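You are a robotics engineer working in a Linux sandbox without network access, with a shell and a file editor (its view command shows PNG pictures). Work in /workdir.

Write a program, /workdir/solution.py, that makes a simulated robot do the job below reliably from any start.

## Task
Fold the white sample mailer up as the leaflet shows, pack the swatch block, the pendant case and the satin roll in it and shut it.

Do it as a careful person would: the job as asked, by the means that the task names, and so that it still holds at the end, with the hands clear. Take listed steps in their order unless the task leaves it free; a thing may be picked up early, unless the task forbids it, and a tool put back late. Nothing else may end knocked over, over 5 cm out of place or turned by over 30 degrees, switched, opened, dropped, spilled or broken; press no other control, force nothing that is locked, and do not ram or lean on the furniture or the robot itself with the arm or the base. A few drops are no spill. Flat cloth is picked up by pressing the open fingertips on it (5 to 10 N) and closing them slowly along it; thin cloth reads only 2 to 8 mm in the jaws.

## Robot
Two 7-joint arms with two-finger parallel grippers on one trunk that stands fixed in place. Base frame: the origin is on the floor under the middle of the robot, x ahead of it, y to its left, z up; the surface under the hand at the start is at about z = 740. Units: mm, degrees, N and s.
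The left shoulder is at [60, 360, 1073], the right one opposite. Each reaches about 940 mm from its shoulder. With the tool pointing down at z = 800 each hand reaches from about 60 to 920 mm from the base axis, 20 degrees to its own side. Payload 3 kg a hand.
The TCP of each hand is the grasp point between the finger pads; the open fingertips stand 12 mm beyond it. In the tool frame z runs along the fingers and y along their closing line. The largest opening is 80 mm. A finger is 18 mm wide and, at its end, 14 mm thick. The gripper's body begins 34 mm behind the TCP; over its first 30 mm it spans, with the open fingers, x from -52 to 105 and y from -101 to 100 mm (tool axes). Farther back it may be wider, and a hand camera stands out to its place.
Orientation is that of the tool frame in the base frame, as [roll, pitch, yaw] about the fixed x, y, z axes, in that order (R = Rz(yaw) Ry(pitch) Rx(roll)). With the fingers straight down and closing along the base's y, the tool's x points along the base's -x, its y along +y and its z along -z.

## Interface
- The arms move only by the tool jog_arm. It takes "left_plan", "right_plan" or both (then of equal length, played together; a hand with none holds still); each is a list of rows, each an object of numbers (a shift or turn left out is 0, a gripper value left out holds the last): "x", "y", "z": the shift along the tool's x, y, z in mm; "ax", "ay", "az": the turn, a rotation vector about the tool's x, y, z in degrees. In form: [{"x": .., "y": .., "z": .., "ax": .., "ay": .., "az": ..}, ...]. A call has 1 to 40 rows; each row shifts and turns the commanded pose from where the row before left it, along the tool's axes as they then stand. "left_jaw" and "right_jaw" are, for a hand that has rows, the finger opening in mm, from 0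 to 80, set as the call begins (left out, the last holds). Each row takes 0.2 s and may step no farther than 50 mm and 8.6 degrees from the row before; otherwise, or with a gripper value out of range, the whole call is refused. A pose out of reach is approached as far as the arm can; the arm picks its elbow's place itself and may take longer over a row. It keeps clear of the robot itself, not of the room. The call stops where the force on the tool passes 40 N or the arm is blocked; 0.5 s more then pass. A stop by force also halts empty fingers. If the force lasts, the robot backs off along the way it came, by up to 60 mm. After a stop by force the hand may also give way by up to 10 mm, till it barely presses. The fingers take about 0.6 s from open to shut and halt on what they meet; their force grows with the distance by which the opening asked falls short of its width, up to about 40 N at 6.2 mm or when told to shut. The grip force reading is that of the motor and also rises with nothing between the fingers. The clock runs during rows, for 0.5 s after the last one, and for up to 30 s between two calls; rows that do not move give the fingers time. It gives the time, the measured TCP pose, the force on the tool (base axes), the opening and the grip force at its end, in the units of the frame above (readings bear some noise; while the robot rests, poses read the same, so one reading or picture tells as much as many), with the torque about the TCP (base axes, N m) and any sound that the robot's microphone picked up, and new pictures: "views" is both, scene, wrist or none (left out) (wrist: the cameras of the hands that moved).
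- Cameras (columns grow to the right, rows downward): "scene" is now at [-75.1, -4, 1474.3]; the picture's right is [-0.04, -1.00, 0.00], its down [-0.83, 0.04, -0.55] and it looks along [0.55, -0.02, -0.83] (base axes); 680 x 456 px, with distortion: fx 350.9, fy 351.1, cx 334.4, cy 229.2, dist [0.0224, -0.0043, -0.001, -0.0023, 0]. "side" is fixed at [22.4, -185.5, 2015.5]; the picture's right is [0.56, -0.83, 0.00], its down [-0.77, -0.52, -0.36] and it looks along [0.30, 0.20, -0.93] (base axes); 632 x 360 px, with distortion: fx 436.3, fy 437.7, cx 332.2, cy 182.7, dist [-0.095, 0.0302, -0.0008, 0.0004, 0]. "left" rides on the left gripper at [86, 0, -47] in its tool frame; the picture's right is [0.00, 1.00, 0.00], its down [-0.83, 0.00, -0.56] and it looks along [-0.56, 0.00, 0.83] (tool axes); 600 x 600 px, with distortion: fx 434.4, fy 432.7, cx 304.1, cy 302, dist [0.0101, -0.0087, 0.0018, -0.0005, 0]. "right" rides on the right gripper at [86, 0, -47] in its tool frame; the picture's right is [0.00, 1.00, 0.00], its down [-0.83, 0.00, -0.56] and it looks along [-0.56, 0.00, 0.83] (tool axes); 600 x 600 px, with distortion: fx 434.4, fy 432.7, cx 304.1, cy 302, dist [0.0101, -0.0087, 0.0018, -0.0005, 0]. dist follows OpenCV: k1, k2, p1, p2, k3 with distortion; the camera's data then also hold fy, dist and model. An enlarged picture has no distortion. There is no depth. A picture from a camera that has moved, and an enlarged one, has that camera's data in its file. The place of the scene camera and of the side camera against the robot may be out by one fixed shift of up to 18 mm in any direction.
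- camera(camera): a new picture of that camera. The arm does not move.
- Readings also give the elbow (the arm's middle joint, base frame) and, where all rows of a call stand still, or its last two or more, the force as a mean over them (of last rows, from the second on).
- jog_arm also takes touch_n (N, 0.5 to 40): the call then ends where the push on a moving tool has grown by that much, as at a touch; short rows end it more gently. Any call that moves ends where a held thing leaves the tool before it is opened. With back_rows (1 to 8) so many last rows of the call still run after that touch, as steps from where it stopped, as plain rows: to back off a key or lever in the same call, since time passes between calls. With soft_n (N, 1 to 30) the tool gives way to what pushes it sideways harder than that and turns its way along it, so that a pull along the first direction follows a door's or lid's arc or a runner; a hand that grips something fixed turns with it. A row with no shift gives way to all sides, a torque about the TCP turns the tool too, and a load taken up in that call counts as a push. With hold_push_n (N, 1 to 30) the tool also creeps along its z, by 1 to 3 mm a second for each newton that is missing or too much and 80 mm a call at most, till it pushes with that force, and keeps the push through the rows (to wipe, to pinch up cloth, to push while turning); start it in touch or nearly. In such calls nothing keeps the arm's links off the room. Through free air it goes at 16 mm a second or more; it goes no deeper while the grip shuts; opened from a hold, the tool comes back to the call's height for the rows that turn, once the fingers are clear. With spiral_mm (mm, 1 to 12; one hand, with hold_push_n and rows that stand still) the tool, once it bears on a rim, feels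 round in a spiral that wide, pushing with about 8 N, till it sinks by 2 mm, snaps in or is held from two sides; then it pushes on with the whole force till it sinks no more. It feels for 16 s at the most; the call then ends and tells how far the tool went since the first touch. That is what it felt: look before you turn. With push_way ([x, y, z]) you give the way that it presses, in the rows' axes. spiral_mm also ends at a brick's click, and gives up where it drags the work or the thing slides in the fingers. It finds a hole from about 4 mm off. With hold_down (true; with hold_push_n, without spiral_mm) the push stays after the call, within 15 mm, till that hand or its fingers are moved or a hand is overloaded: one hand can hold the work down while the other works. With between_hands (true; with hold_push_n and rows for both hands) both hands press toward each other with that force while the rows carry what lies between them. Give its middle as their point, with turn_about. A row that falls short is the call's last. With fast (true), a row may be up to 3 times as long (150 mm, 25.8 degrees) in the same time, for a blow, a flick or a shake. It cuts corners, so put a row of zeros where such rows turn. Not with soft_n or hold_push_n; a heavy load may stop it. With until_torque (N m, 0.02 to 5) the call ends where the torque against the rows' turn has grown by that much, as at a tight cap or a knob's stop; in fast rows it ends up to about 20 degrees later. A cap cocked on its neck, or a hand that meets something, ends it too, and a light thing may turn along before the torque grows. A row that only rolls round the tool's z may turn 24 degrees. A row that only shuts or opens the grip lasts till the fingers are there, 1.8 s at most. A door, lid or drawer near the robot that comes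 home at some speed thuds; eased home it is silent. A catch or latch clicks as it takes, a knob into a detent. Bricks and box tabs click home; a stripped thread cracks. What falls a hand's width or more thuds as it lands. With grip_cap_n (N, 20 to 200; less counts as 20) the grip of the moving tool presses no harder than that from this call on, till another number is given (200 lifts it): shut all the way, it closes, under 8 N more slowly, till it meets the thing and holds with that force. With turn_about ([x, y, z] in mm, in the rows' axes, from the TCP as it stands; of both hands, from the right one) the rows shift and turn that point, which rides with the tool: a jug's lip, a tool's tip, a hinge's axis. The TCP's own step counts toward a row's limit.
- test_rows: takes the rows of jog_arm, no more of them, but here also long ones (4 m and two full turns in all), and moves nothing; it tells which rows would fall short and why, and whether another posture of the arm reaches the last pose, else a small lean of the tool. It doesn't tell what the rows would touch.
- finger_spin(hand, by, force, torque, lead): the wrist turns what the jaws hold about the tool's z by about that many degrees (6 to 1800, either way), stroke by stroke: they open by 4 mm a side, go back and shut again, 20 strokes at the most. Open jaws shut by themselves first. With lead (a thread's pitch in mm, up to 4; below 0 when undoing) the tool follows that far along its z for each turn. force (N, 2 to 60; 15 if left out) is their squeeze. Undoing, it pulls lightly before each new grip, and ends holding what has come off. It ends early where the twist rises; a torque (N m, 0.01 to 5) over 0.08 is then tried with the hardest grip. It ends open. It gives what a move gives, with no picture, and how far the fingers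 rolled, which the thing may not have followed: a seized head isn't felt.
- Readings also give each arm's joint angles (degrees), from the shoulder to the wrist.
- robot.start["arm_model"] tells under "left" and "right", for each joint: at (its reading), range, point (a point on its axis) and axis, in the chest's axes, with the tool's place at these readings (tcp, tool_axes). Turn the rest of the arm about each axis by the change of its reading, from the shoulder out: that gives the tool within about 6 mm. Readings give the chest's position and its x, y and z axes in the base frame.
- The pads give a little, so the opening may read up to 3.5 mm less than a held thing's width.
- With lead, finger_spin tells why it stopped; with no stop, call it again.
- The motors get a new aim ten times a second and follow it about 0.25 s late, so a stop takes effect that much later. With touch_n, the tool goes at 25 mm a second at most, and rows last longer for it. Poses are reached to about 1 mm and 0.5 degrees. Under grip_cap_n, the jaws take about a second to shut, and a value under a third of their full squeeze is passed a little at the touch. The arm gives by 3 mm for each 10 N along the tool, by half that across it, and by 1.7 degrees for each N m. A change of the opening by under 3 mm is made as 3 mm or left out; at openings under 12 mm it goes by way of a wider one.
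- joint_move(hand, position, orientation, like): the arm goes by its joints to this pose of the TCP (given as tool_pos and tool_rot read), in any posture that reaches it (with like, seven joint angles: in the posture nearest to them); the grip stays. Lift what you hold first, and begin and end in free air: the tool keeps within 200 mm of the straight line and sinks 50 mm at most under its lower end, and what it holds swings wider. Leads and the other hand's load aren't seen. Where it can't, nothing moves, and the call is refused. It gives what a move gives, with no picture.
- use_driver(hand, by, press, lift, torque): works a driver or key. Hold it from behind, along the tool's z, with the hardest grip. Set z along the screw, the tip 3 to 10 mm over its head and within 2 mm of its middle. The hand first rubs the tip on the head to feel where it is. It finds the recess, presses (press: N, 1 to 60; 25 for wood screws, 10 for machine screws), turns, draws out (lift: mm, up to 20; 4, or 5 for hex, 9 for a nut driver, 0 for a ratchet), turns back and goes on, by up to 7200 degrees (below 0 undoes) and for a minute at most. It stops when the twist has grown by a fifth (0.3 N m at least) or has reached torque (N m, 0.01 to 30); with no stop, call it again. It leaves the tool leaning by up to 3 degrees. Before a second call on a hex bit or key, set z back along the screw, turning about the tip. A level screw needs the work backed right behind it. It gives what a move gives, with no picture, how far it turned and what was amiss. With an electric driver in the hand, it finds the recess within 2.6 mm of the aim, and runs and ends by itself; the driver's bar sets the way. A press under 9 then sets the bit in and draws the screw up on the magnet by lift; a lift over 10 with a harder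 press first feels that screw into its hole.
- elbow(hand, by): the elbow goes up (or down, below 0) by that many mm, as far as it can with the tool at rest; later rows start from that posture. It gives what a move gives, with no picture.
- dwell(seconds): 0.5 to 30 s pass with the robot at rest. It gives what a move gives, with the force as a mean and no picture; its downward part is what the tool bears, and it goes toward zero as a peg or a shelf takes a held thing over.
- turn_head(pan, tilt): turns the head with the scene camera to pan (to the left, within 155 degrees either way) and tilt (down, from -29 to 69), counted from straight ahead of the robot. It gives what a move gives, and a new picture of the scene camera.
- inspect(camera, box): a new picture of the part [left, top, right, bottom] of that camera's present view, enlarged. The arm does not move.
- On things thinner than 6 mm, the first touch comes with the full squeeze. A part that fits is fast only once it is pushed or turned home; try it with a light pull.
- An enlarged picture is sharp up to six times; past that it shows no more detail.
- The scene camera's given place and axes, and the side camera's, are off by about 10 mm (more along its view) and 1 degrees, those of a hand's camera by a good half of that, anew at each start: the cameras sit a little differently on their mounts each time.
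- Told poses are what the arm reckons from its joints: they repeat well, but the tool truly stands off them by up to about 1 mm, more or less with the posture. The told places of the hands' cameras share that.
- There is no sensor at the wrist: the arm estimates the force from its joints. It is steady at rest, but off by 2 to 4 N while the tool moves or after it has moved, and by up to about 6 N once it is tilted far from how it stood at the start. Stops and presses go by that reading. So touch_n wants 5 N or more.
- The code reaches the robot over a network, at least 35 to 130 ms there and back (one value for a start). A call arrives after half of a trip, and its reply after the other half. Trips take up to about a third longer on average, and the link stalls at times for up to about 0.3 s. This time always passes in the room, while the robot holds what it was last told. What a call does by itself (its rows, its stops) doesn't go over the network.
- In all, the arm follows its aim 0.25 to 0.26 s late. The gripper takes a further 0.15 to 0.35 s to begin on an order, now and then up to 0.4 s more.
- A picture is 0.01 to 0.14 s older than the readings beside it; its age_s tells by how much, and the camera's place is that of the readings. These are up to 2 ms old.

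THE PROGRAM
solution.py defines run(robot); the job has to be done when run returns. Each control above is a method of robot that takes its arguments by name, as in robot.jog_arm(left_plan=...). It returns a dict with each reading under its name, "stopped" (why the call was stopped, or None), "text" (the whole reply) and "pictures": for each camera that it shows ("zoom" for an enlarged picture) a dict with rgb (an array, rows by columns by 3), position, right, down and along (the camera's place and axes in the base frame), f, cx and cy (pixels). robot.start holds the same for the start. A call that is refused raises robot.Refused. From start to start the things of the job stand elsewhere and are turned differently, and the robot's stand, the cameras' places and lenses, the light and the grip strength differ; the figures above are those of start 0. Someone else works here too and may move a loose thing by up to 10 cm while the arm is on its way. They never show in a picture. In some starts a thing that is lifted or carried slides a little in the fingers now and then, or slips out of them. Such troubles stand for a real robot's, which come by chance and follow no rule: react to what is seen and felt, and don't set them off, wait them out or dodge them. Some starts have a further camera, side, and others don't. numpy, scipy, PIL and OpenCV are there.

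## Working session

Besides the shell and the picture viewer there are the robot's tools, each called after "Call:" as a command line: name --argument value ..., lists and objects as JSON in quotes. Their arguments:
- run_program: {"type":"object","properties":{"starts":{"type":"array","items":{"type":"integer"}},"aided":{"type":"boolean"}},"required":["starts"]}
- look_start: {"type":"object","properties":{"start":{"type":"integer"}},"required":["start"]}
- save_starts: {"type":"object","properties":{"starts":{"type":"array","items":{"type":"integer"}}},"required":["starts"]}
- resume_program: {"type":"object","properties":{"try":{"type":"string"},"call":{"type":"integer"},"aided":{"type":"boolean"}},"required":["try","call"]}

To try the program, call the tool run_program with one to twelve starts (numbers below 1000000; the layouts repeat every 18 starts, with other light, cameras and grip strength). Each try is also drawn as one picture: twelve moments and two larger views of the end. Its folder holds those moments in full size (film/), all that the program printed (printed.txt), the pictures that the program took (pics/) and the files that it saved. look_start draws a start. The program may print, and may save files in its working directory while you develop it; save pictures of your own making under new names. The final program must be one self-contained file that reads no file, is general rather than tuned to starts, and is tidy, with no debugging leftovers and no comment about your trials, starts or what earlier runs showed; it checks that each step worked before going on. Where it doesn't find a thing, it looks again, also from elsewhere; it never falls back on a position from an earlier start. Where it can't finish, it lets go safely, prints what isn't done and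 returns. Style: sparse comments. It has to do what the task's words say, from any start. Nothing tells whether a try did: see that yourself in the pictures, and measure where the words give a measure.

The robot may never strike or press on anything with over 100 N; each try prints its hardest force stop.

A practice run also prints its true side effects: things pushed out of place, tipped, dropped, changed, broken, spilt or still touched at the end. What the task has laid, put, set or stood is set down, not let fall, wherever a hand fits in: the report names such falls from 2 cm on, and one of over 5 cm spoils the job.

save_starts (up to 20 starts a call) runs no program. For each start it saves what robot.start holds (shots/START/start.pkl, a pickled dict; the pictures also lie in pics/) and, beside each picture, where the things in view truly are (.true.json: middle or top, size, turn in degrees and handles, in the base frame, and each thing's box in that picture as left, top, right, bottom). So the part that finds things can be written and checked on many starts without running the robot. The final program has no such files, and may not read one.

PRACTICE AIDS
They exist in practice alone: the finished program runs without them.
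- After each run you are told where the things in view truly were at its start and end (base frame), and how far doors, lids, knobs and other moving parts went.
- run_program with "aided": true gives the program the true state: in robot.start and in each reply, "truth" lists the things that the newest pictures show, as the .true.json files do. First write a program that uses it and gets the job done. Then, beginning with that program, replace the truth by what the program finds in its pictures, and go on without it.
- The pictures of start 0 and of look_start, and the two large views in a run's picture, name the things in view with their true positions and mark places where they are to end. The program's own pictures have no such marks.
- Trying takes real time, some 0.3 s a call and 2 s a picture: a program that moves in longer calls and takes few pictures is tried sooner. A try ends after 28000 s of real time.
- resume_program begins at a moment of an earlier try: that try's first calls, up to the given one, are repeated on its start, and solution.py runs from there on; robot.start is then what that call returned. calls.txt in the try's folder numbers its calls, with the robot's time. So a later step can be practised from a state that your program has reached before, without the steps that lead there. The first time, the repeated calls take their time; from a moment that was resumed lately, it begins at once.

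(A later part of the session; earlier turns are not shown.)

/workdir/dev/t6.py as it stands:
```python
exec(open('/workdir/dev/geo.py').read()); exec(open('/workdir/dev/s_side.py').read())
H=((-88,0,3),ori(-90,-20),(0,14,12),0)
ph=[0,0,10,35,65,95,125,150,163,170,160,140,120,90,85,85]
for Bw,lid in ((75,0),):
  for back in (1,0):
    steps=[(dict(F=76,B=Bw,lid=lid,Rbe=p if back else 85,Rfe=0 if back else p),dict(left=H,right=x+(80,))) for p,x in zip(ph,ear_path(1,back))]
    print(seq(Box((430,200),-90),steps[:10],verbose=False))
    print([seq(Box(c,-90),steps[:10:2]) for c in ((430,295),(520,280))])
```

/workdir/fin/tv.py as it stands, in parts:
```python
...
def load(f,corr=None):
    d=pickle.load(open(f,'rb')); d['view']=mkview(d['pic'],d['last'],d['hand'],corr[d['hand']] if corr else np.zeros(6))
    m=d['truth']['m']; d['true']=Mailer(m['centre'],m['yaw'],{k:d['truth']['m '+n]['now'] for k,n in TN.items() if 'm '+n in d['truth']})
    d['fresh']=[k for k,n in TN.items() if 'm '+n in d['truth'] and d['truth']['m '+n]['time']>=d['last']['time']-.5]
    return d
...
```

```bash
cd /workdir/fin; cat tv.py t4.py t6.py; cat ../dev/geo.py; cat ../dev/pk.py ../dev/mon.py; ls ../runs | tail -12; nproc; free -g
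```

```text
import pickle,glob,sys,time,os
for f in ('a_geom','b_arm','c_see','d_item'): exec(open(f'/workdir/fin/{f}.py').read())
np.set_printoptions(precision=2,suppress=True,linewidth=200)
S0=pickle.load(open('/workdir/shots/0/start.pkl','rb'))
ARMS={h:Arm(h,S0['arm_model'][h],S0['chest position'],S0['chest axes']) for h in HANDS}
TN={'front':'front wall','back':'back wall','lid':'lid','tuck':'tuck flap'}
for s in HANDS: TN.update({s+' front ear':s+' front ear',s+' back ear':s+' back ear',s+' wing':s+' lid wing',s+' outer':s+' outer wall',s+' roof':s+' wall top',s+' inner':s+' inner wall'})
def mkview(pic,last,cam,corr=np.zeros(6)):
    v=View(pic,corr)
    for h in HANDS:
        p=np.array(last[h+'_tool_pos']); R=Rotation.from_euler('xyz',last[h+'_tool_rot'],degrees=True).as_matrix()
        B=hand_boxes(last[h+'_finger_gap'])
        for c in (B[:4] if h==cam else B): v.hide_hull(p+c@R.T)
        if h!=cam: v.hide_spheres(*ARMS[h].spheres(np.radians(last[h+'_joint angles'])))
    return v
def load(f,corr=None):
    d=pickle.load(open(f,'rb')); d['view']=mkview(d['pic'],d['last'],d['hand'],corr[d['hand']] if corr else np.zeros(6))
    m=d['truth']['m']; d['true']=Mailer(m['centre'],m['yaw'],{k:d['truth']['m '+n]['now'] for k,n in TN.items() if 'm '+n in d['truth']})
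    d['fresh']=[k for k,n in TN.items() if 'm '+n in d['truth'] and d['truth']['m '+n]['time']>=d['last']['time']-.5]
    return d
def draw(v,m,z=1):
    im=v.rgb.copy(); im[v.hidden>0]*=.6; im=cv2.resize(im,None,fx=z,fy=z,interpolation=cv2.INTER_CUBIC).clip(0,255).astype(np.uint8)
    _,_,P,O,_=visible_edges(v,m); f,n,s=find_edges(v,v.channel(0),P,O,2)
    for p,k in zip(v.project(P),s):
        if np.isfinite(k): cv2.circle(im,tuple(int(x) for x in (p+.5)*z*8-4),10,(0,255,0) if k>.5 else (255,160,0) if k>0 else (255,0,0),-1,cv2.LINE_AA,3)
    return im
def show(ims,c=3):
    from PIL import Image
    h,w=ims[0].shape[:2]; o=Image.new('RGB',(w*min(c,len(ims)),h*((len(ims)+c-1)//c)))
    for i,m in enumerate(ims): o.paste(Image.fromarray(m),(i%c*w,i//c*h))
    o.save('/workdir/pics/a.png')
def cal(run,verbose=True):
    D=[load(f) for f in sorted(glob.glob(run+'/*_cal.pkl'))]; T=D[0]['true']; t=time.time()
    m=T.moved(T.centre+(12,-9,0),T.yaw+3)
    m,sc=fit_mailer(D[0]['view'],m,{})
    e0=np.r_[T.local(m.centre)[:2],m.yaw-T.yaw]
    m,corr=calibrate([(d['hand'],d['view']) for d in D],m)
    if verbose: print(run[-12:],'%.2f'%sc,e0,np.r_[T.local(m.centre)[:2],m.yaw-T.yaw],corr['left'],corr['right'],[('%.2f'%(lambda g,n:g/n)(*support(d['view'],m))) for d in D],'%.1fs'%(time.time()-t))
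    return m,corr,D
exec(open('tv.py').read())
rng=np.random.default_rng(0)
LE={'left back ear':88,'left front ear':88}; LD={'left back ear':103,'left front ear':102}; RE={'right back ear':90,'right front ear':90}
def side(s): return {f'{s} {n}':90 for n in ('outer','roof','inner','back ear','front ear')}
UP={'front':90,'back':90}; BOX=UP|side('left')|side('right')
ST={'front':({'front':77},{'front':(0,110)},[]),
 'carried1':({'front':77},{},['front']),
 'back':({'front':77,'back':66},{'back':(0,100),'lid':(-20,25)},['front','tuck']),
 'carried2':({'front':77,'back':62},{'back':(45,80)},['front','lid','tuck']),
 'braced':({'front':77,'back':60},{},['back','front','lid','tuck']),
 'lears':({'front':70,'back':57}|LE,{'front':(55,90),'back':(40,80),'left back ear':(0,130),'left front ear':(0,130)},['lid','tuck']),
 'double':(UP|LD|{'lid':-33},{'lid':(-45,10)},['front','back','tuck']),
 'rears':(UP|LD|RE|{'lid':-33},{'right back ear':(0,130),'right front ear':(0,130)},['front','back','lid','tuck']),
 'rside':(UP|LE|side('right')|{'lid':-20},{'lid':(-45,10)},['tuck']),
 'sides':(BOX|{'lid':-18},{'lid':(-45,10)},['tuck']),
 'wings':(BOX|{'lid':-18,'left wing':95,'right wing':95},{'lid':(-45,10),'left wing':(0,130),'right wing':(0,130)},['tuck'])}
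ST['packed']=ST['put']=ST['carried3']=ST['sides']
ims=[]
for run in sys.argv[1:]:
    m,corr,D=cal(run); n=0
    for f in sorted(glob.glob(run+'/*.pkl')):
        tag=f.split('_')[-1][:-4]
        if tag=='carried': n+=1; tag+=str(n)
        if tag not in ST: continue
        d=load(f,corr); T=d['true']; folds,unk,loose=ST[tag]; t=time.time()
        g=Mailer(T.centre+np.r_[rng.uniform(-15,15,2),0],T.yaw+rng.uniform(-3,3),folds)
        m,q=fit_mailer(d['view'],g,unk,loose)
        print(' ',tag.ljust(9),'q%.2f'%q,np.r_[T.local(m.centre)[:2],m.yaw-T.yaw],' '.join(f"{k[:1] if ' ' in k else ''}{k.split(' ',1)[-1]} {m.folds[k]:.0f}/{T.folds[k]:.0f}{'' if k in d['fresh'] else '?'}" for k in list(unk)+loose),'%.1fs'%(time.time()-t))
        if run==sys.argv[-1] and tag not in('carried1','packed','carried3'): ims.append(cv2.resize(draw(d['view'],m),(500,500),interpolation=cv2.INTER_AREA))
show(ims[:12],4)
exec(open('tv.py').read())
import json
for run in ('../runs/076_start17','../runs/076_start9'):
    m,corr,D=cal(run,False)
    for f in sorted(glob.glob(run+'/*.pkl')):
        tag=f.split('_')[-1][:-4]
        if tag not in('item','near','put','packed','held'): continue
        d=load(f,corr); o=tag.ljust(7); t0=time.time()
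        for S in SAMPLES:
            t=d['truth'][S.name]; top=t['centre'][2]+9; r=spot_by_colour(d['view'],S,top if tag=='held' else 764)
            if r is None: o+='| none'.ljust(46); continue
            r=Spot(np.add(t['centre'],(3,-1,0)),t['yaw']+2,top+2,False) if tag=='held' else r; s=spot_by_marking(d['view'],S,r); o+='| %4.0f %4.0f > %5.1f %5.1f z%5.1f a%4.0f %s '%(*(r.centre-t['centre'])[:2],*(s.centre-t['centre'])[:2],s.top-top,wrap(s.yaw-t['yaw'],S.symmetry or 1),'sure ' if s.sure else 'ROUGH')
        print(o,'%.1f'%(time.time()-t0))
for i in range(18):
    s=pickle.load(open(f'/workdir/shots/{i}/start.pkl','rb')); v=mkview(s['pictures']['scene'],s,'scene'); T={t['name']:t for t in (lambda j: j if isinstance(j,list) else j['things'])(json.load(open(f'/workdir/shots/{i}/pics/000_scene.true.json')))}
    t0=time.time(); m=search_mailer(v,Mailer((450,130),-90),260,12,range(-180,180,5)); m,q=fit_mailer(v,m,{}); t=T['white sample mailer']
    o='%d blank %s %.1f q%.2f %.1fs'%(i,(m.centre-t['centre'])[:2].round(),wrap(m.yaw-t['yaw']),q,time.time()-t0)
    for S in SAMPLES:
        r=spot_by_colour(v,S,764); t=T.get(S.name); o+=' | '+('none' if r is None else str((r.centre-t['centre'])[:2].round()) if t else 'EXTRA')+('' if t else ' (unseen)')
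    print(o)
# local clearance + IK model (development only)
import pickle, cv2, sys
src=open('/workdir/dev/lib.py').read().replace("LOG=open('log.txt','w')","LOG=sys.stdout")
exec(src); exec(open('/workdir/dev/kin.py').read())
M0=pickle.load(open('/workdir/shots/0/start.pkl','rb'))['arm_model']
ARM={h:Arm(M0[h]) for h in M0}
def ik(h,p,R,q=None,it=60,pull=.15):
    a=ARM[h]; q=(a.q0.copy() if q is None else q.copy())
    for k in range(it):
        pp,RR,P,X=a.fk(q)
        e=np.r_[(p-pp)/300,Rot.from_matrix(R@RR.T).as_rotvec()]
        J=np.vstack([np.cross(X,pp-P).T/300,X.T]); Ji=J.T@np.linalg.inv(J@J.T+1e-4*np.eye(6))
        d=Ji@e
        if k<it-6:
            mid=a.lim.mean(1); half=(a.lim[:,1]-a.lim[:,0])/2
            g=-((q-mid)/half)**7*2; g[2]-=q[2]*.5
            d+=(np.eye(7)-Ji@J)@g*pull
        n=np.abs(d).max()
        q=np.clip(q+d*min(1,.35/max(n,1e-9)),a.lim[:,0],a.lim[:,1])
        if n<1e-4: break
    pp,RR,_,_=a.fk(q)
    return q,np.linalg.norm(p-pp)+5*np.degrees(Rot.from_matrix(R@RR.T).magnitude())
def ikbest(h,p,R):
    best=None
    for j7 in (-170,-45,80):
        q=ARM[h].q0.copy(); q[6]=np.radians(j7); q,e=ik(h,p,R,q)
        m=margin(h,q)
        if best is None or (e>1,-m)<(best[1]>1,-best[2]): best=(q,e,m)
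    return best
def margin(h,q): l=ARM[h].lim; return np.degrees(min((q-l[:,0]).min(),(l[:,1]-q).min()))
def caps(h,q):
    p,R,P,X=ARM[h].fk(q); w=P[5]; e=P[3]; f=X[4]*np.sign(X[4]@(w-e)); y=X[5]*(-1 if h=='left' else 1)
    return [(P[0],P[2],65),(P[2],e,65),(w-f*384,w-f*220,62),(w-f*200+y*60,w+y*82,42),(w+y*40,w+y*82,50),(w,p-R[:,2]*207,48),(p-R[:,2]*150,p-R[:,2]*245,45)]
def cap_pts(c,n=8):
    return np.vstack([np.linspace(a,b,n) for a,b,r in c]),np.concatenate([[r]*n for a,b,r in c])
def armarm(ql,qr):
    a,ra=cap_pts(caps('left',ql)); b,rb=cap_pts(caps('right',qr))
    return (np.linalg.norm(a[:,None]-b[None],axis=2)-ra[:,None]-rb[None]).min()
def hand_boxes(g):
    B=[('body',(-20,20),(-101,101),(-60,-34)),('body',(-28,28),(-101,101),(-110,-60)),('cam',(74,109),(-17,17),(-83,-46)),('stalk',(28,80),(-10,10),(-90,-66)),('bbox',(-52,-28),(-20,20),(-82,-43)),('wrist',(-40,40),(-40,40),(-250,-108))]
    for s in (1,-1):
        B+=[('tip',(-9,9),tuple(sorted((s*g/2,s*(g/2+14)))),(-6,12)),('fing',(-10,10),tuple(sorted((s*(g/2+2),s*(g/2+19)))),(-15,-6)),('fing',(-10,10),tuple(sorted((s*(g/2+2),s*(g/2+25)))),(-35,-15))]
    return [(n,A(*[np.mean(r) for r in (x,y,z)]),A(*[(r[1]-r[0])/2 for r in (x,y,z)])) for n,x,y,z in B]
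CORN=np.array([[i,j,k] for i in(-1,1) for j in(-1,1) for k in(-1,1)],float)
def sdf(P,c,h):
    d=np.abs(P-c)-h; return np.linalg.norm(np.maximum(d,0),axis=1)+np.minimum(d.max(1),0)
def hand_pts(g):
    out=[]
    for n,c,h in hand_boxes(g):
        ax=[np.linspace(-k,k,max(2,int(2*k/12)+1)) for k in h]
        G=np.stack(np.meshgrid(*ax),-1).reshape(-1,3); out.append(c+G[(np.abs(np.abs(G)-h)<1e-6).any(1)])
    return np.vstack(out)
def hand_vs(pose,g,P,skip=()):
    p,R=pose; Q=(P-p)@R
    return min((sdf(Q,c,h).min(),n) for n,c,h in hand_boxes(g) if n not in skip)
def hand_table(pose,g,z=740,skip=('tip',)):
    p,R=pose
    return min((((c+CORN*h)@R.T+p)[:,2].min()-z,n) for n,c,h in hand_boxes(g) if n not in skip)
def hand_hand(a,ga,b,gb): return hand_vs(a,ga,hand_pts(gb)@b[1].T+b[0])
# panels: name -> parent, hinge point, axis, polygon (flat coordinates)
def mir(P,su=1,sv=1): return [(u*su,v*sv) for u,v in P]
EAR=[(104.7,73.6),(167,73.7),(171.3,78),(171.3,106),(146,118.5),(104.7,122)]
WING=[(97.3,257),(140.5,241.5),(140.5,185.5),(133,168),(125,153),(118,141),(111,133),(103,128),(97.3,127)]
def rc(u0,u1,v0,v1): return [(u0,v0),(u1,v0),(u1,v1),(u0,v1)]
PAN={'base':(None,None,None,rc(-108,108,-71.5,71.5)),'F':('base',(0,-71.5),-U,rc(-104.7,104.7,-123.5,-71.5)),'B':('base',(0,71.5),U,rc(-104.7,104.7,71.5,124.3)),
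 'lid':('B',(0,124.3),U,rc(-97.3,97.3,124.3,263.5)),'tuck':('lid',(0,263.5),U,rc(-92,92,263.5,310))}
for c,s in (('R',1),('L',-1)):
    PAN.update({c+'fe':('F',(s*104.7,0),-s*V,mir(EAR,s,-1)),c+'be':('B',(s*104.7,0),-s*V,mir(EAR,s)),c+'w':('lid',(s*97.3,0),-s*V,mir(WING,s)),
     c+'o':('base',(s*108,0),-s*V,mir(rc(108,161,-72.7,72.7),s)),c+'t':(c+'o',(s*161,0),-s*V,mir(rc(161,168,-70,70),s)),c+'i':(c+'t',(s*168,0),-s*V,mir([(168,-69),(218,-66),(218,66),(168,69)],s))})
def xf(n,ang):
    par,h,ax,_=PAN[n]
    if par is None: return np.eye(3),np.zeros(3)
    R0,t0=xf(par,ang); R=rotv(ax,ang.get(n,0)); h=A(*h,1.5)
    return R0@R,R0@(h-R@h)+t0
def mp(n,ang,u,v,w=1.5): R,t=xf(n,ang); return R@A(u,v,w)+t
def _samp(poly,s=5):
    P=np.array(poly,float); out=[np.linspace(a,b,int(np.linalg.norm(b-a)/s)+2) for a,b in zip(P,np.roll(P,-1,0))]
    G=np.stack(np.meshgrid(np.arange(P[:,0].min(),P[:,0].max(),9),np.arange(P[:,1].min(),P[:,1].max(),9)),-1).reshape(-1,2)
    G=G[[cv2.pointPolygonTest(P.astype(np.float32),tuple(map(float,g)),False)>0 for g in G]]
    Q=np.vstack(out+[G]); return np.c_[Q,np.full(len(Q),1.5)]
SAMP={n:_samp(PAN[n][3]) for n in PAN}
def card_pts(B,ang):
    o={}
    for n in PAN:
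        R,t=xf(n,ang); o[n]=(SAMP[n]@R.T+t)@B.M.T+B.c
    return o
def hand_card(pose,g,C,skip=('tip',)):
    d,n=min((hand_vs(pose,g,P,skip),n) for n,P in C.items()); return d[0]-1.5,d[1]+'/'+n
def arm_card(h,q,C):
    a,r=cap_pts(caps(h,q)); P=np.vstack(list(C.values()))[::3]
    return (np.linalg.norm(a[:,None]-P[None],axis=2)-r[:,None]).min()
PLACES=[(330,180),(430,200),(545,290),(510,260),(420,290)]
def check(tag,yaw,ang,L=None,Rr=None,places=PLACES):
    # L,Rr: (point,R,toolpoint,gap) in box frame
    s=tag+' '; B=Box((400,200),yaw); C=card_pts(B,ang); H={h:x for h,x in (('left',L),('right',Rr)) if x}
    for h,x in H.items():
        P=B.at(*x[:3]); s+='| %s tab %.0f %s card %.0f %s '%(h[0],*hand_table(P,x[3]),*hand_card(P,x[3],C))
    if len(H)==2: s+='| hh %.0f %s '%hand_hand(B.at(*L[:3]),L[3],B.at(*Rr[:3]),Rr[3])
    for c in places:
        B=Box(c,yaw); Q={h:ikbest(h,*B.at(*x[:3])) for h,x in H.items()}
        s+='\n    '+str(c)+' '.join(f" {h[0]} {np.degrees(q).round().astype(int)} {'OUT %.0f'%e if e>1 else ''} card {arm_card(h,q,card_pts(B,ang)):.0f}" for h,(q,e,m) in Q.items())
        if len(H)==2: s+=' aa %.0f'%armarm(Q['left'][0],Q['right'][0])
    print(s)
LAY=[(375,82,-62),(381,93,-75),(439,222,-123),(355,95,-101),(510,163,-108),(424,171,-112),(379,141,-79),(420,278,-95),(387,131,-116),(466,50,-101),(397,76,-79),(411,187,-75),(392,53,-113),(392,124,-78),(397,158,-80),(325,29,-87),(457,211,-110),(546,253,-38)]
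def seq(B,steps,verbose=False):
    # steps: list of (ang,{hand:(p,R,pt,gap)}); returns worst margins
    res=dict(lim=1e9,aa=1e9,hh=1e9,card=1e9,tab=1e9,arm=1e9); Q={}
    for h in ('left','right'):
        P=[B.at(*s[1][h][:3]) for s in steps if h in s[1]]
        if not P: continue
        best=None
        for j7 in (-170,-45,80):
            q=np.radians([20,10,0,125,0,50,j7]); qs=[]; m=1e9
            for p in P:
                q,e=ik(h,*p,q,it=40); qs.append(q); m=min(m,margin(h,q)-e)
            if best is None or m>best[0]: best=(m,qs)
        Q[h]=iter(best[1]); res['lim']=min(res['lim'],best[0]); res['lim'+h[0]]=best[0]
    for ang,H in steps:
        C=card_pts(B,ang); q={h:next(Q[h]) for h in H}; o=''
        for h,x in H.items():
            P=B.at(*x[:3]); t=hand_table(P,x[3]); c=hand_card(P,x[3],C); ac=arm_card(h,q[h],C)
            res['tab']=min(res['tab'],t[0]); res['card']=min(res['card'],c[0]); res['arm']=min(res['arm'],ac)
            o+=f' {h[0]} {np.degrees(q[h]).round().astype(int)} tab {t[0]:.0f} {t[1]} card {c[0]:.0f} {c[1]} arm {ac:.0f}|'
        if len(H)==2:
            hh=hand_hand(B.at(*H['left'][:3]),H['left'][3],B.at(*H['right'][:3]),H['right'][3]); aa=armarm(q['left'],q['right'])
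            res['hh']=min(res['hh'],hh[0]); res['aa']=min(res['aa'],aa); o+=f' hh {hh[0]:.0f} {hh[1]} aa {aa:.0f}'
        if verbose: print('   ',{k:round(v) for k,v in ang.items()},o)
    return ' '.join(f'{k} {v:.0f}' for k,v in res.items() if v<1e8)
def armarm_(a,b):
    return np.linalg.norm(np.linspace(a[0],a[1],12)[:,None]-np.linspace(b[0],b[1],12)[None],axis=2).min()-a[2]-b[2]
_aa=armarm
def hand_arm(h,q,ho,qo):
    p,R,_,_=ARM[h].fk(q); a,r=cap_pts(caps(ho,qo)); Q=(a-p)@R
    return min((sdf(Q,c,hh)-r).min() for n,c,hh in hand_boxes(80) if n!='wrist')
def armarm(ql,qr): return min(_aa(ql,qr),hand_arm('left',ql,'right',qr),hand_arm('right',qr,'left',ql))
import sys,pickle
from PIL import Image
fs=sys.argv[2:]; H=int(sys.argv[1]); im=[Image.fromarray(pickle.load(open(f,'rb'))['pic']['rgb']).resize((H,H)) for f in fs]
n=len(im); c=n if n<=3 else (n+1)//2 if n<=8 else 4
o=Image.new('RGB',(H*c,H*((n+c-1)//c)))
for i,m in enumerate(im): o.paste(m,(i%c*H,i//c*H))
o.save('/workdir/pics/a.png')
import sys,glob
from PIL import Image
fs=sys.argv[2:]; H=int(sys.argv[1]); im=[Image.open(f).convert('RGB') for f in fs]; im=[m.resize((m.width*H//m.height,H)) for m in im]
n=len(im); c=n if n<=3 else (n+1)//2 if n<=8 else 4; w=max(m.width for m in im)
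o=Image.new('RGB',(w*c,H*((n+c-1)//c)))
for i,m in enumerate(im): o.paste(m,(i%c*w,i//c*H))
o.save('/workdir/pics/a.png')
075_start17
075_start2
076_start0
076_start15
076_start17
076_start2
076_start4
076_start9
077_start0
078_start2
079_start2
080_start17
2
               total        used        free      shared  buff/cache   available
Mem:               3           0           3           0           0           3
Swap:              0           0           0
```

```bash
cd /workdir; cat runs/076_start17/log.txt | sed -E 's/[LR](be|fe|i|o|t)=(8[6-9]|9[0-3]) //g' | cut -c1-170; tail -2 runs/076_start17/calls.txt | cut -c1-300; ls runs/076_start17 | grep -v pkl
```

```text
5 SEE cal |  | m [0. 0.] 0 0
  eye unreachable 0 0 1
  eye unreachable 0 10 1
7 SEE cal |  | m [0. 0.] 0 0
10 SEE cal |  | m [0. 0.] 0 0
12 SEE cal |  | m [0. 0.] 0 0
14 SEE cal |  | m [0. 0.] 0 0
hold [ 2.8  3.4 25.8]
  feel right 1 [ 0.4 -0.1  0.3] [ 0.7 -2.8  7.1]
edge -123.33455283622492
28 45 L [ 3.7  3.8 25.5] R [  1.7 -14.3   2.8] [  40.7 -111.    33. ]
32 end L [ 1.5 -1.9  2.2] R [-0.  -0.8  6. ] [ 40.2 -36.9  33. ]
33 rel L [-1.  -1.9 -0.1] R [ 1.1 -0.7  0.3] 
38 SEE front | F=77 | m [-0.7 17.2] 1 0
45 grip L [ 2.3 -1.2  0.7] R [ 0.1 -0.7  2.4] 
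gap 3.0 19.3
48 moved L [ 1.1 -3.5 -0.2] R [-0.7 -0.3  1. ] 
52 SEE carried | F=77 | m [-0.4 -2.2] 0 0
hold [-1.  -3.5 20.5]
  feel left 1 [0.1 0.1 0.3] [ 0.  -3.2  5.7]
table 0.2575126143996158
66 edge L [-1.   2.8  0.6] R [-0.6 -3.9 22.2] [ -0.  311.    1.6]
69 off L [ 1.4 -3.  -0.5] R [-0.7 -4.  22.3] [  0.1 314.5  41. ]
74 71 L [0.5 0.  0.4] R [-0.6 -3.7 21.6] [ -0.5 138.9 194.4]
75 70 L [ 1.5  1.8 -1.3] R [-0.8 -3.3 22. ] [  0.4 101.2  75.9]
76 hop L [ 0.1 -0.1  1.4] R [-0.4 -3.4 22.1] [  0.2 112.8  45.7]
77 124 L [0.8 3.5 3.5] R [-0.7 -3.2 21.9] [ 0.9 51.1 36.1]
78 end L [-0.8  4.5  6.1] R [-0.3 -2.7 21.7] [ 0.9 45.  31.2]
79 rel L [ 0.8 -2.4  0.3] R [-0.1 -3.  21.4] 
81 free L [ 0.7 -2.5  0.6] R [0.2 0.3 0.6] [  1.5 218.5 147.8]
86 SEE back | B=68 F=76 | m [0. 0.] 0 0
93 grip L [ 0.4 -2.2  0.1] R [ 1.3 -1.   2.1] 
gap 3.0 20.3
96 moved L [ 2.5 -0.6  0.6] R [0.4 1.  0.2] 
100 SEE carried | B=62 F=77 | m [-0. -1.] 0 0
hold [-2.2  1.3 17.5]
110 SEE braced | B=62 F=76 | m [0. 0.] 0 0
115 ear L [ 2.7  1.1 -0.1] R [-1.5  1.8 19.5] [-134.7   47.7   52.3]
116 ear L [ 2.2  1.  -1.1] R [-1.2  1.5 19.9] [-79.8  41.7  48.1]
117 ear L [ 2.5 -0.1 -0.9] R [-1.6  0.7 20.4] [-55.6  71.9  28.9]
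118 rel L [ 2.3  1.2 -0.2] R [-1.1  1.4 20.1] 
120 ear L [ 2.6  0.5 -0.9] R [-1.6  1.8 19.6] [-140.7  -52.4   40. ]
121 ear L [ 1.2 -0.9 -0.6] R [-1.7  1.6 19.8] [-91.1 -32.8  46.2]
122 ear L [ 1.4  1.1 -0.1] R [-1.2  1.6 19.8] [-53.6 -63.6  36.5]
123 rel L [ 2.3 -0.4 -1.2] R [-1.2  2.  19.4] 
127 SEE lears | B=57 F=69 | m [0. 0.] 0 0
132 touch L [2.4 0.1 1.4] R [-1.3  1.8 19.4] [-106.5   12.6   68.1]
133 drag L [ 1. -2.  7.] R [-1.2  1.7 19.9] [-106.3   -4.3   61.7]
134 73 L [ 0.2 -6.9 20.3] R [-1.7  2.6 19.1] [-104.9   -2.4   59. ]
135 66 L [-0.1 -3.6 22.8] R [-1.9  2.5 19.2] [-103.7   -1.8   57.6]
136 59 L [-1.5 -4.6 22.9] R [-1.7  2.6 19.1] [-101.9   -1.3   55.9]
137 52 L [-1.5 -4.  22. ] R [-1.7  2.4 19.1] [-100.5   -0.7   54. ]
138 45 L [-1.5 -4.5 22.9] R [-1.6  2.4 19.2] [-98.7  -0.1  52.1]
139 38 L [-2.5 -2.9 21.7] R [-1.5  2.2 19.2] [-96.6   0.7  50.2]
140 hold L [-1.  -2.9 22. ] R [-1.4  2.2 19.2] [-96.4   0.6  50. ]
146 SEE double | B=90 F=89 Lbe=102 Lfe=100 lid=-34 | m [0. 0.] 0 0
151 ear L [ 1.5 -2.2 21.5] R [2.5 0.2 1.4] [135.   23.5  30.8]
152 ear L [ 1.7 -1.8 21.5] R [ 2.4 -2.1  1.4] [81.2 18.8 28.6]
153 ear L [ 1.9 -2.  21.7] R [ 1.1 -3.2  0.2] [55.6 54.6 28.6]
154 rel L [ 1.7 -1.7 21.2] R [ 0.9 -0.9  1.4] 
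156 ear L [ 2.3 -1.7 20.6] R [ 1.5 -2.3  0.3] [141.6 -41.9  32.9]
157 ear L [ 2.2 -2.2 21.1] R [ 2.6 -0.6  0.9] [ 91.8 -20.8  33.1]
158 ear L [ 2.3 -2.1 21.1] R [0.5 2.5 1.3] [ 54.7 -53.6  33.1]
159 rel L [ 1.8 -2.  20.8] R [0.9 0.2 0.4] 
163 SEE rears | B=90 F=90 Lbe=103 Lfe=101 lid=-35 | m [0. 0.] 0 0
  feel right 1 [-0.1 -0.4  0.5] [ 3.9 -3.1 11. ]
table 0.5057177601179319
171 pre L [ 2.  -1.1 21.3] R [4.7 0.2 2. ] [218.6   0.1   0.6]
172 lift L [ 1.1 -0.4 20.7] R [ 9.2 -0.7  2.5] [205.8   0.   39.1]
173 low L [ 1.7 -1.1 21.4] R [ 1.3 -1.2  0.7] [226.4  -0.3   1. ]
174 38 L [ 1.6 -0.7 20.9] R [ 3.5 -1.5 -0.1] [189.2  -0.3  62.9]
175 76 L [ 1.6 -0.6 20.8] R [3.7 0.7 1.2] [132.5  -0.5  99.1]
177 100 L [ 0.7 -0.8 20.7] R [ 3.4 -1.2  1.8] [91.  -0.1 99.9]
178 150 L [ 1.6 -0.6 21.2] R [4.1 0.5 3.2] [65.5 -0.1 80.2]
179 182 L [ 1.6 -0.9 21.2] R [-0.2  1.3  4.6] [57.9  0.3 53.9]
187 pinch L [ 2.6 -0.6 20.9] R [-3.3 -1.1  3.1] [82.8 -0.5 21. ]
gap 11.9 17.0
188 press L [ 2.4  0.3 22.1] R [ 3.6 -5.6 21.1] [103.9  -0.1  19.4]
SOUND None None
189 press L [ 2.2  0.7 21.3] R [ 5.7 -6.4 24. ] [103.8   0.6  12.2]
SOUND None None
190 press L [ 2.1 -0.5 22.8] R [ 7.1 -4.8 23.3] [104.5   0.5  12.2]
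SOUND None None
191 press L [ 1.9  0.5 21.8] R [ 7.9 -5.4 25.1] [103.9   0.7  12.1]
SOUND None None
192 press L [ 2.  -0.1 22.4] R [ 5.8 -4.2 20.7] [104.3   0.8  12.2]
SOUND None None
193 press L [ 1.8  0.5 21.8] R [ 7.7 -5.8 24.3] [104.    0.9  12.1]
SOUND None None
  SOUND 202 ['heard: click, click']
202 undouble L [ 2.9  1.  -0.5] R [ 5.3 -4.7 18.6] 
206 SEE rside | B=87 F=88 lid=-20 Ri=100 Rt=80 | m [-2.  1.] 0 0
  feel left 1 [-0.2  0.1  0.4] [ 2.9 -1.9  9.6]
table 0.43346594396814453
214 pre L [-0.6  0.8 -0.7] R [ 3.5 -4.  18.8] [-219.     8.6    1. ]
215 lift L [-5.6  1.7  2. ] R [ 2.9 -2.1 16.8] [-206.     9.2   39.5]
216 low L [ 2.8 -0.7  0.3] R [ 3.9 -2.8 18.3] [-226.3    8.6    0.6]
217 38 L [-2.7  2.4  1.2] R [ 3.1 -2.7 17.6] [-188.6    8.9   63. ]
218 76 L [0.1 0.5 1.5] R [ 3.  -2.2 17.3] [-133.     7.9   98.6]
220 100 L [ 1.4  1.1 -0.1] R [ 1.7 -0.2 15.3] [-90.8   7.8 100.1]
221 150 L [-1.9  0.7  1.4] R [ 2.2 -1.7 18.1] [-66.1   7.9  79.2]
222 182 L [ 2.2 -0.5  2.2] R [ 0.8 -0.4 16.6] [-58.2   8.6  54. ]
230 pinch L [ 3.  -2.4  4.4] R [ 1.3 -0.7 17.1] [-83.    8.2  20.5]
gap 13.2 17.3
231 press L [ 2.3 -7.3 22.1] R [ 2.  -1.  19.8] [-104.1    8.4   20.1]
SOUND None None
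232 press L [ 4.  -5.  22.8] R [ 1.3 -0.7 18.8] [-104.7    9.5   11.9]
SOUND None None
233 press L [ 2.  -2.8 19.1] R [ 0.9  0.1 18.9] [-105.8    9.6   12. ]
SOUND None None
234 press L [ 1.5 -5.3 25.8] R [ 0.1  0.8 18. ] [-106.1    9.8   12. ]
SOUND None None
235 press L [ 0.2 -0.1 21. ] R [ 0.9 -0.8 18.3] [-106.4    9.6   10.8]
SOUND click, click None
236 press L [ 2.7 -2.7 26.1] R [-0.1  0.3 16.8] [-105.8    9.8    9.7]
SOUND None None
246 SEE sides | B=89 F=89 lid=-20 | m [-1.  0.] 0 0
253 grip L [ 4.  -0.5  0.8] R [ 0.2 -1.2  2.7] 
gap 2.7 24.0
256 moved L [ 3.  -0.4  0.6] R [0.1 1.1 0. ] 
260 SEE carried | B=89 F=90 lid=-19 | m [ 1. -0.] 0 0
264 SEE item | B=89 F=90 lid=-19 | m [0. 0.] 0 0
266 SEE near | B=89 F=90 lid=-19 | m [0. 0.] 0 0
gap 44.3 17.3
271 SEE held | B=89 F=90 lid=-19 | m [0. 0.] 0 0
F [-0.2 -0.8  2.1]
276 SEE put | B=89 F=90 lid=-19 | m [0. 0.] 0 0
280 SEE item | B=89 F=90 lid=-19 | m [0. 0.] 0 0
282 SEE near | B=89 F=90 lid=-19 | m [0. 0.] 0 0
gap 50.5 18.7
287 SEE held | B=89 F=90 lid=-19 | m [0. 0.] 0 0
F [-0.1 -1.   1. ]
292 SEE put | B=89 F=90 lid=-19 | m [0. 0.] 0 0
296 SEE item | F=90 lid=-19 | m [0. 0.] 0 0
298 SEE near | F=90 lid=-19 | m [0. 0.] 0 0
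gap 50.8 18.9
303 SEE held | B=89 F=90 lid=-19 | m [0. 0.] 0 0
F [-0.6 -1.4  2.4]
308 SEE put | B=89 F=90 lid=-19 | m [0. 0.] 0 0
312 SEE packed | B=89 F=90 lid=-19 | m [0. 0.] 0 0
319 pinch L [ 0.8 -1.2  0.2] R [ 0.3 -0.4  1.3] 
gap 2.7 2.7
320 twist L [ 2.5 -0.   0.8] R [ 2.9 -1.   0. ] 
gap 2.7 2.7
323 rel L [ 1.2 -0.7  1.2] R [0.  1.1 0.5] 
gap 35.6 35.6
324 edge L [ 1.5 -0.2  0.8] R [ 0.2 -1.2  0.8] 
gap 35.6 35.6
325 100 L [-1.7 -1.7  0.4] R [ 4.6 -0.5  0.3] 
gap 35.9 35.9
326 120 L [-2.7 -0.8 -0.3] R [ 4.3 -0.1 -0.4] 
gap 30.5 30.5
327 140 L [-2.  -1.2 -1.3] R [ 2.9 -0.7  1.5] 
gap 20.8 21.9
328 180 L [ 1.1 -0.   0.6] R [-0.6 -3.1  3.1] 
gap 5.1 6.2
331 rel L [ 3.6 -1.7  0.8] R [-1.8 -0.6 -0.4] 
gap 30.0 30.0
332 off L [ 1.3 -1.  -0.1] R [-0.4 -0.4  1.7] 
gap 30.0 30.0
337 SEE wings | B=90 F=90 Lw=94 lid=-19 Rw=94 | m [7. 2.] 0 0
344 hold L [ 2.8  0.3 -1.5] R [ 4.1 -4.3 20.5] [110.2   0.8  53.1]
348 twist L [ 3.3  1.  -0.5] R [ 3.6 -3.8 19.8] 
351 rel L [2.5 1.  0.8] R [ 3.8 -2.7 18.9] 
352 edge L [ 2.1 -0.   0. ] R [ 3.5 -3.8 19.4] 
353 (5, 50, 47) L [1.7 1.7 0.4] R [ 3.4 -3.3 19.2] 
354 (17, 82, 38) L [ 3.  -0.2  4. ] R [ 5.7 -4.6 19.9] 
355 (35, 98, 31) L [2.4 0.9 4.6] R [ 5.4 -4.5 19.9] 
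356 (57, 105, 24) L [ 3.2 -0.1  0.2] R [ 5.6 -4.6 20.3] 
357 (76, 106, 22) L [ 1.5  0.6 -0.2] R [ 5.5 -4.4 19.7] 
358 roll L [ 3.7  1.5 -0.5] R [ 6.  -4.8 20.6] 
359 press L [ 0.3 -3.5 12.3] R [ 4.8 -3.5 19.1] 
360 off L [ 3.  -0.1 -0.4] R [ 4.3 -2.7 18.2] 
362 free L [3.5 0.2 0.6] R [-0.7 -0.8 -0.5] 
367 SEE shut | B=89 F=90 Lw=94 lid=-20 Rw=94 tuck=68 | m [-1.  1.] 0 0
367 649.9 s camera
368 652.8 s joint_move
calls.txt
film
film.png
log.txt
pics
printed.txt
seen.jsonl
solution.py
```

```bash
cd /workdir; cat runs/*/log.txt 2>/dev/null | grep -E 'stopped|refused|SHORT|left tool' | sed -E 's/[0-9]+(\.[0-9]+)?/N/g' | cut -c1-260 | sort | uniq -c | sort -rn | head -30; python3 - <<'E'
import pickle
s=pickle.load(open('/workdir/shots/0/start.pkl','rb'))
print([k for k in s]); print(s['text'][:1500])
print({k:(v if k!='rgb' else v.shape) for k,v in s['pictures']['scene'].items()})
d=pickle.load(open(sorted(__import__('glob').glob('/workdir/runs/076_start17/*.pkl'))[5],'rb'))
print(d['last']['text'])
E
```

```text
     31   stopped: N stopped in row N (left hand): the force on the tool passed its limit at N N (the readings are from 
     18 stopped in row N (left hand): the force on the tool passed its limit at N N (the readings are from after the stop); the commanded pose is now the measured one
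     12   stopped: stopped in row N (left hand): the force on the tool changed by as much as was asked; the c
     12   SHORT right N ['time: N', 'right hand out of reach, approached as far as the arm can: row N (row N: the arm would meet the other arm; short by N mm and N degrees)']
     10   stopped: N stopped in row N (right hand): the force on the tool passed its limit at N N (the readings are from
      7   stopped: stopped in row N (right hand): the force on the tool changed by as much as was asked; the 
      6   stopped: stopped in row N (left hand): the force on the tool passed its limit at N N (the readings
      3   stopped: N stopped in row N (left hand): the force on the tool passed its limit at N N (the readings are from
      3   SHORT right N ['time: N']
      3   SHORT left N ['time: N', 'stops so far: N, the hardest at N N']
      2   stopped: stopped in row N (right hand): the force on the tool passed its limit at N N (the readin
      2   refused right N [ N  N N. ] it found no way there; nothing moved
      2   left tool N stopped in row N (right hand): the held 
      2   SHORT right N ['time: N', 'stops so far: N, the hardest at N N']
      2   SHORT right N ['time: N', 'right hand out of reach, approached as far as the arm can: row N (row N: the arm would meet the other arm; short by N mm and N degrees)', 'stops so far: N, the hardest at N N']
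      2   SHORT right N ['time: N', 'right hand out of reach, approached as far as the arm can: row N (row N: the arm is stretched; short by N mm and N degrees)']
      2   SHORT left N ['time: N']
      1 {'stopped': None, 'text': 'right hand would fall short: row N (row N: the arm would meet the other arm; short by N mm and N degrees; no clear posture reaches the last pose from here)', 'right hand would fall short': 'row N (row N: the arm would meet the other 
      1 dict_keys(['stopped', 'text', 'time', 'left_tool_pos', 'left_tool_rot', 'left_force', 'left_mean force', 'left_still pressing with', 'left_torque', 'left_finger_gap', 'left_grasp_force', 'left_joint angles', 'left_elbow', 'right_tool_pos', 'right_tool_rot', 'r
      1 click, click stopped in row N (left hand): the held thing left the tool; the commanded pose is now the measured one
      1 ['stopped in row N (right hand): the held thing left the tool; the commanded pose is now the measured one']
      1   stopped: stopped in row N (right hand): the force on the tool passed its limit at N N (the reading
      1   stopped: stopped in row N (right hand): the force on the tool changed by as much as was asked; the
      1   stopped: N stopped in row N (right hand): the force on the tool passed its limit at N N (the readings are fro
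      1   stopped: N stopped in row N (left hand): the held thing left the tool; the commanded pose is now the measured o
      1   left tool N stopped in row N (left hand): the held t
      1   SHORT right N ['time: N', 'right hand out of reach, approached as far as the arm can: row N (row N: joint N, N at its end (N is at the shoulder); short by N mm and N degrees)']
      1   SHORT right N ['time: N', "right hand out of reach, approached as far as the arm can: row N (row N: the arm would meet the robot's body; short by N mm and N degrees)", 'stops so far: N, the hardest at N N']
      1   SHORT left N ['time: N', 'left hand out of reach, approached as far as the arm can: row N (row N: joint N, N at its end (N is at the shoulder); short by N mm and N degrees)']
['stopped', 'text', 'time', 'left_tool_pos', 'left_tool_rot', 'left_force', 'left_torque', 'left_finger_gap', 'left_grasp_force', 'left_joint angles', 'left_elbow', 'right_tool_pos', 'right_tool_rot', 'right_force', 'right_torque', 'right_finger_gap', 'right_grasp_force', 'right_joint angles', 'right_elbow', 'chest position', 'chest axes', 'head pan, tilt', 'pictures', 'arm_model']
time: 0.0
left_tool_pos: [480.1, 68.0, 1033.4]
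left_tool_rot: [180.0, 0.0, -180.0]
left_force: [0.0, 0.0, 0.0]
left_torque: [0.0, 0.0, 0.0]
left_finger_gap: 80.1
left_grasp_force: 0.1
left_joint angles: [29.2, -3.7, 5.5, 128.8, 0.4, 54.9, 34.5]
left_elbow: [110.0, 323.0, 1393.9]
right_tool_pos: [513.9, -256.6, 1081.2]
right_tool_rot: [-180.0, 0.0, -179.9]
right_force: [0.0, 0.0, 0.0]
right_torque: [0.0, 0.0, 0.0]
right_finger_gap: 80.1
right_grasp_force: 0.2
right_joint angles: [5.7, -14.6, 6.7, 133.1, 1.9, 61.4, 11.2]
right_elbow: [59.0, -349.9, 1399.0]
chest position: [0.0, -0.1, 1073.0]
chest axes: [[1.0, 0.0004, 0.0], [-0.0004, 1.0, 0.0], [0.0, 0.0, 1.0]]
head pan, tilt: [-2.6, 56.4]
{'position': array([ -75.1,   -4. , 1474.3]), 'right': array([-0.0443, -0.999 ,  0.    ]), 'down': array([-0.8322,  0.0369, -0.5533]), 'along': array([ 0.5527, -0.0245, -0.833 ]), 'f': 350.9, 'cx': 334.4, 'cy': 229.2, 'fy': 351.1, 'dist': array([ 0.0224, -0.0043, -0.001 , -0.0023,  0.    ]), 'model': 'radial', 'age_s': 0.043, 'rgb': (456, 680, 3)}
time: 65.8
left_tool_pos: [559.3, 324.1, 1091.3]
left_tool_rot: [179.9, -12.2, 167.5]
left_force: [0.7, -2.6, 0.3]
left_torque: [0.2, 0.12, 0.02]
left_finger_gap: 79.9
left_grasp_force: 0.1
left_joint angles: [2.6, -1.7, 2.1, 115.5, -1.7, 78.3, -7.3]
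left_elbow: [133.2, 354.2, 1391.0]
right_tool_pos: [380.0, -380.3, 1100.0]
right_tool_rot: [179.8, 0.0, -179.8]
right_force: [0.6, -0.4, 1.2]
right_torque: [0.09, 0.14, 0.05]
right_finger_gap: 0.0
right_grasp_force: 17.4
right_joint angles: [1.7, -43.4, -4.6, 153.1, -3.2, 70.3, -0.8]
right_elbow: [-97.0, -371.0, 1358.8]
chest position: [0.0, -0.2, 1073.0]
chest axes: [[1.0, 0.0, 0.0], [0.0, 1.0, 0.0001], [0.0, -0.0001, 1.0]]
head pan, tilt: [1.4, 51.9]
```

View /workdir/start0/pics/000_scene.png

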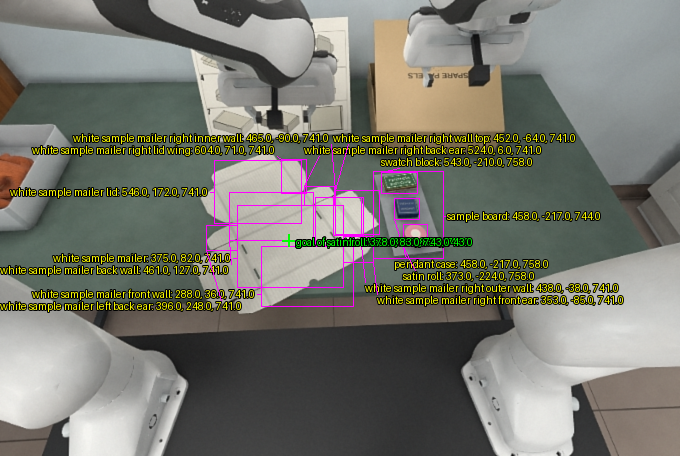

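```bash
cd /workdir; ls pics | head -40; ls runs | head -8; ls runs/001*/pics runs/002*/pics 2>/dev/null | head -40; cat runs/076_start17/printed.txt | head; cat dev/e31.py dev/e32.py
```

```text
a.png
all.png
lay.png
002_start0
003_start6
004_start6
005_start6
006_start6
007_start6
008_start6
009_start6
runs/002_start0/pics:
000_left.json
000_left.png
000_right.json
000_right.png
000_scene.json
000_scene.png
000_side.json
000_side.png
001_left.json
001_left.png
001_right.json
001_right.png
001_scene.json
001_scene.png
002_zoom.json
002_zoom.png
003_zoom.json
003_zoom.png
004_zoom.json
004_zoom.png
005_zoom.json
005_zoom.png
006_zoom.json
006_zoom.png
007_zoom.json
007_zoom.png
def run(robot):
    b=setup(robot); B=Box((460,200),-90); s=1; h='right'; R=sori(s,-90,-1); q=(0,14,12)
    log(b.last['right_joint angles'],b.last['right_finger_gap'],b.last['right_elbow'],b.last['left_elbow'])
    st(b,B,h,q,'start')
    for w in (12,7,5,3,2,1,0,-1,-2,-3):
        r=b.go(right=B.at((228,0,w),R,q),step=3); st(b,B,h,q,w); log(b.last['right_torque'],b.force('left'))
    b.call('camera',camera='side'); b.call('camera',camera='right')
def drag(b,B,T,h,xd,n=12):
    R=ori(xd); q=(0,0,12); p=(0,20,3)
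    travel(b,h,B.at((0,20,60),R,q),[B.at(p,R,q),T.at(p,R,q)])
    b.go(**{h:B.at((0,20,12),R,q)}); b.go(**{h:B.at((0,20,2),R,q)},step=3)
    b.wait([h],4,hold_push_n=n); st(b,B,h,q,'down')
    z=b.pose(h)[0][2]; t=0
    for dt,step,turn,n in ((.05,1,.4,8),(.05,1,.4,8),(.1,2,.8,8),(.1,2,.8,8),(.1,2,.8,14),(.1,3,1.2,8),(.1,3,1.2,14),(.2,5,2,8),(.2,5,2,14)):
        t+=dt; K=Box(B.c+(T.c-B.c)*t,B.yaw+(T.yaw-B.yaw)*t); P=K.at(p,R,q); P[0][2]=b.pose(h)[0][2]
        b.go(**{h:P},step=step,turn=turn,hold_push_n=n); b.call('camera',camera='scene'); m=b.truth['m']; log(t,step,n,K.inv(m['centre']),m['yaw']-K.yaw,b.force(h),b.last[h+'_torque'],tip(b,K,h,q))
    unhold(b,h,60)
def run(robot):
    b=setup(robot); B=tbox(b)
    park(b,'right')
    drag(b,B,Box((520,120),-75),'left',-150)
```

```bash
cd /workdir; python3 dev/mon.py 420 runs/002_start0/pics/00[2-7]_zoom.png
```

```text
(no output)
```

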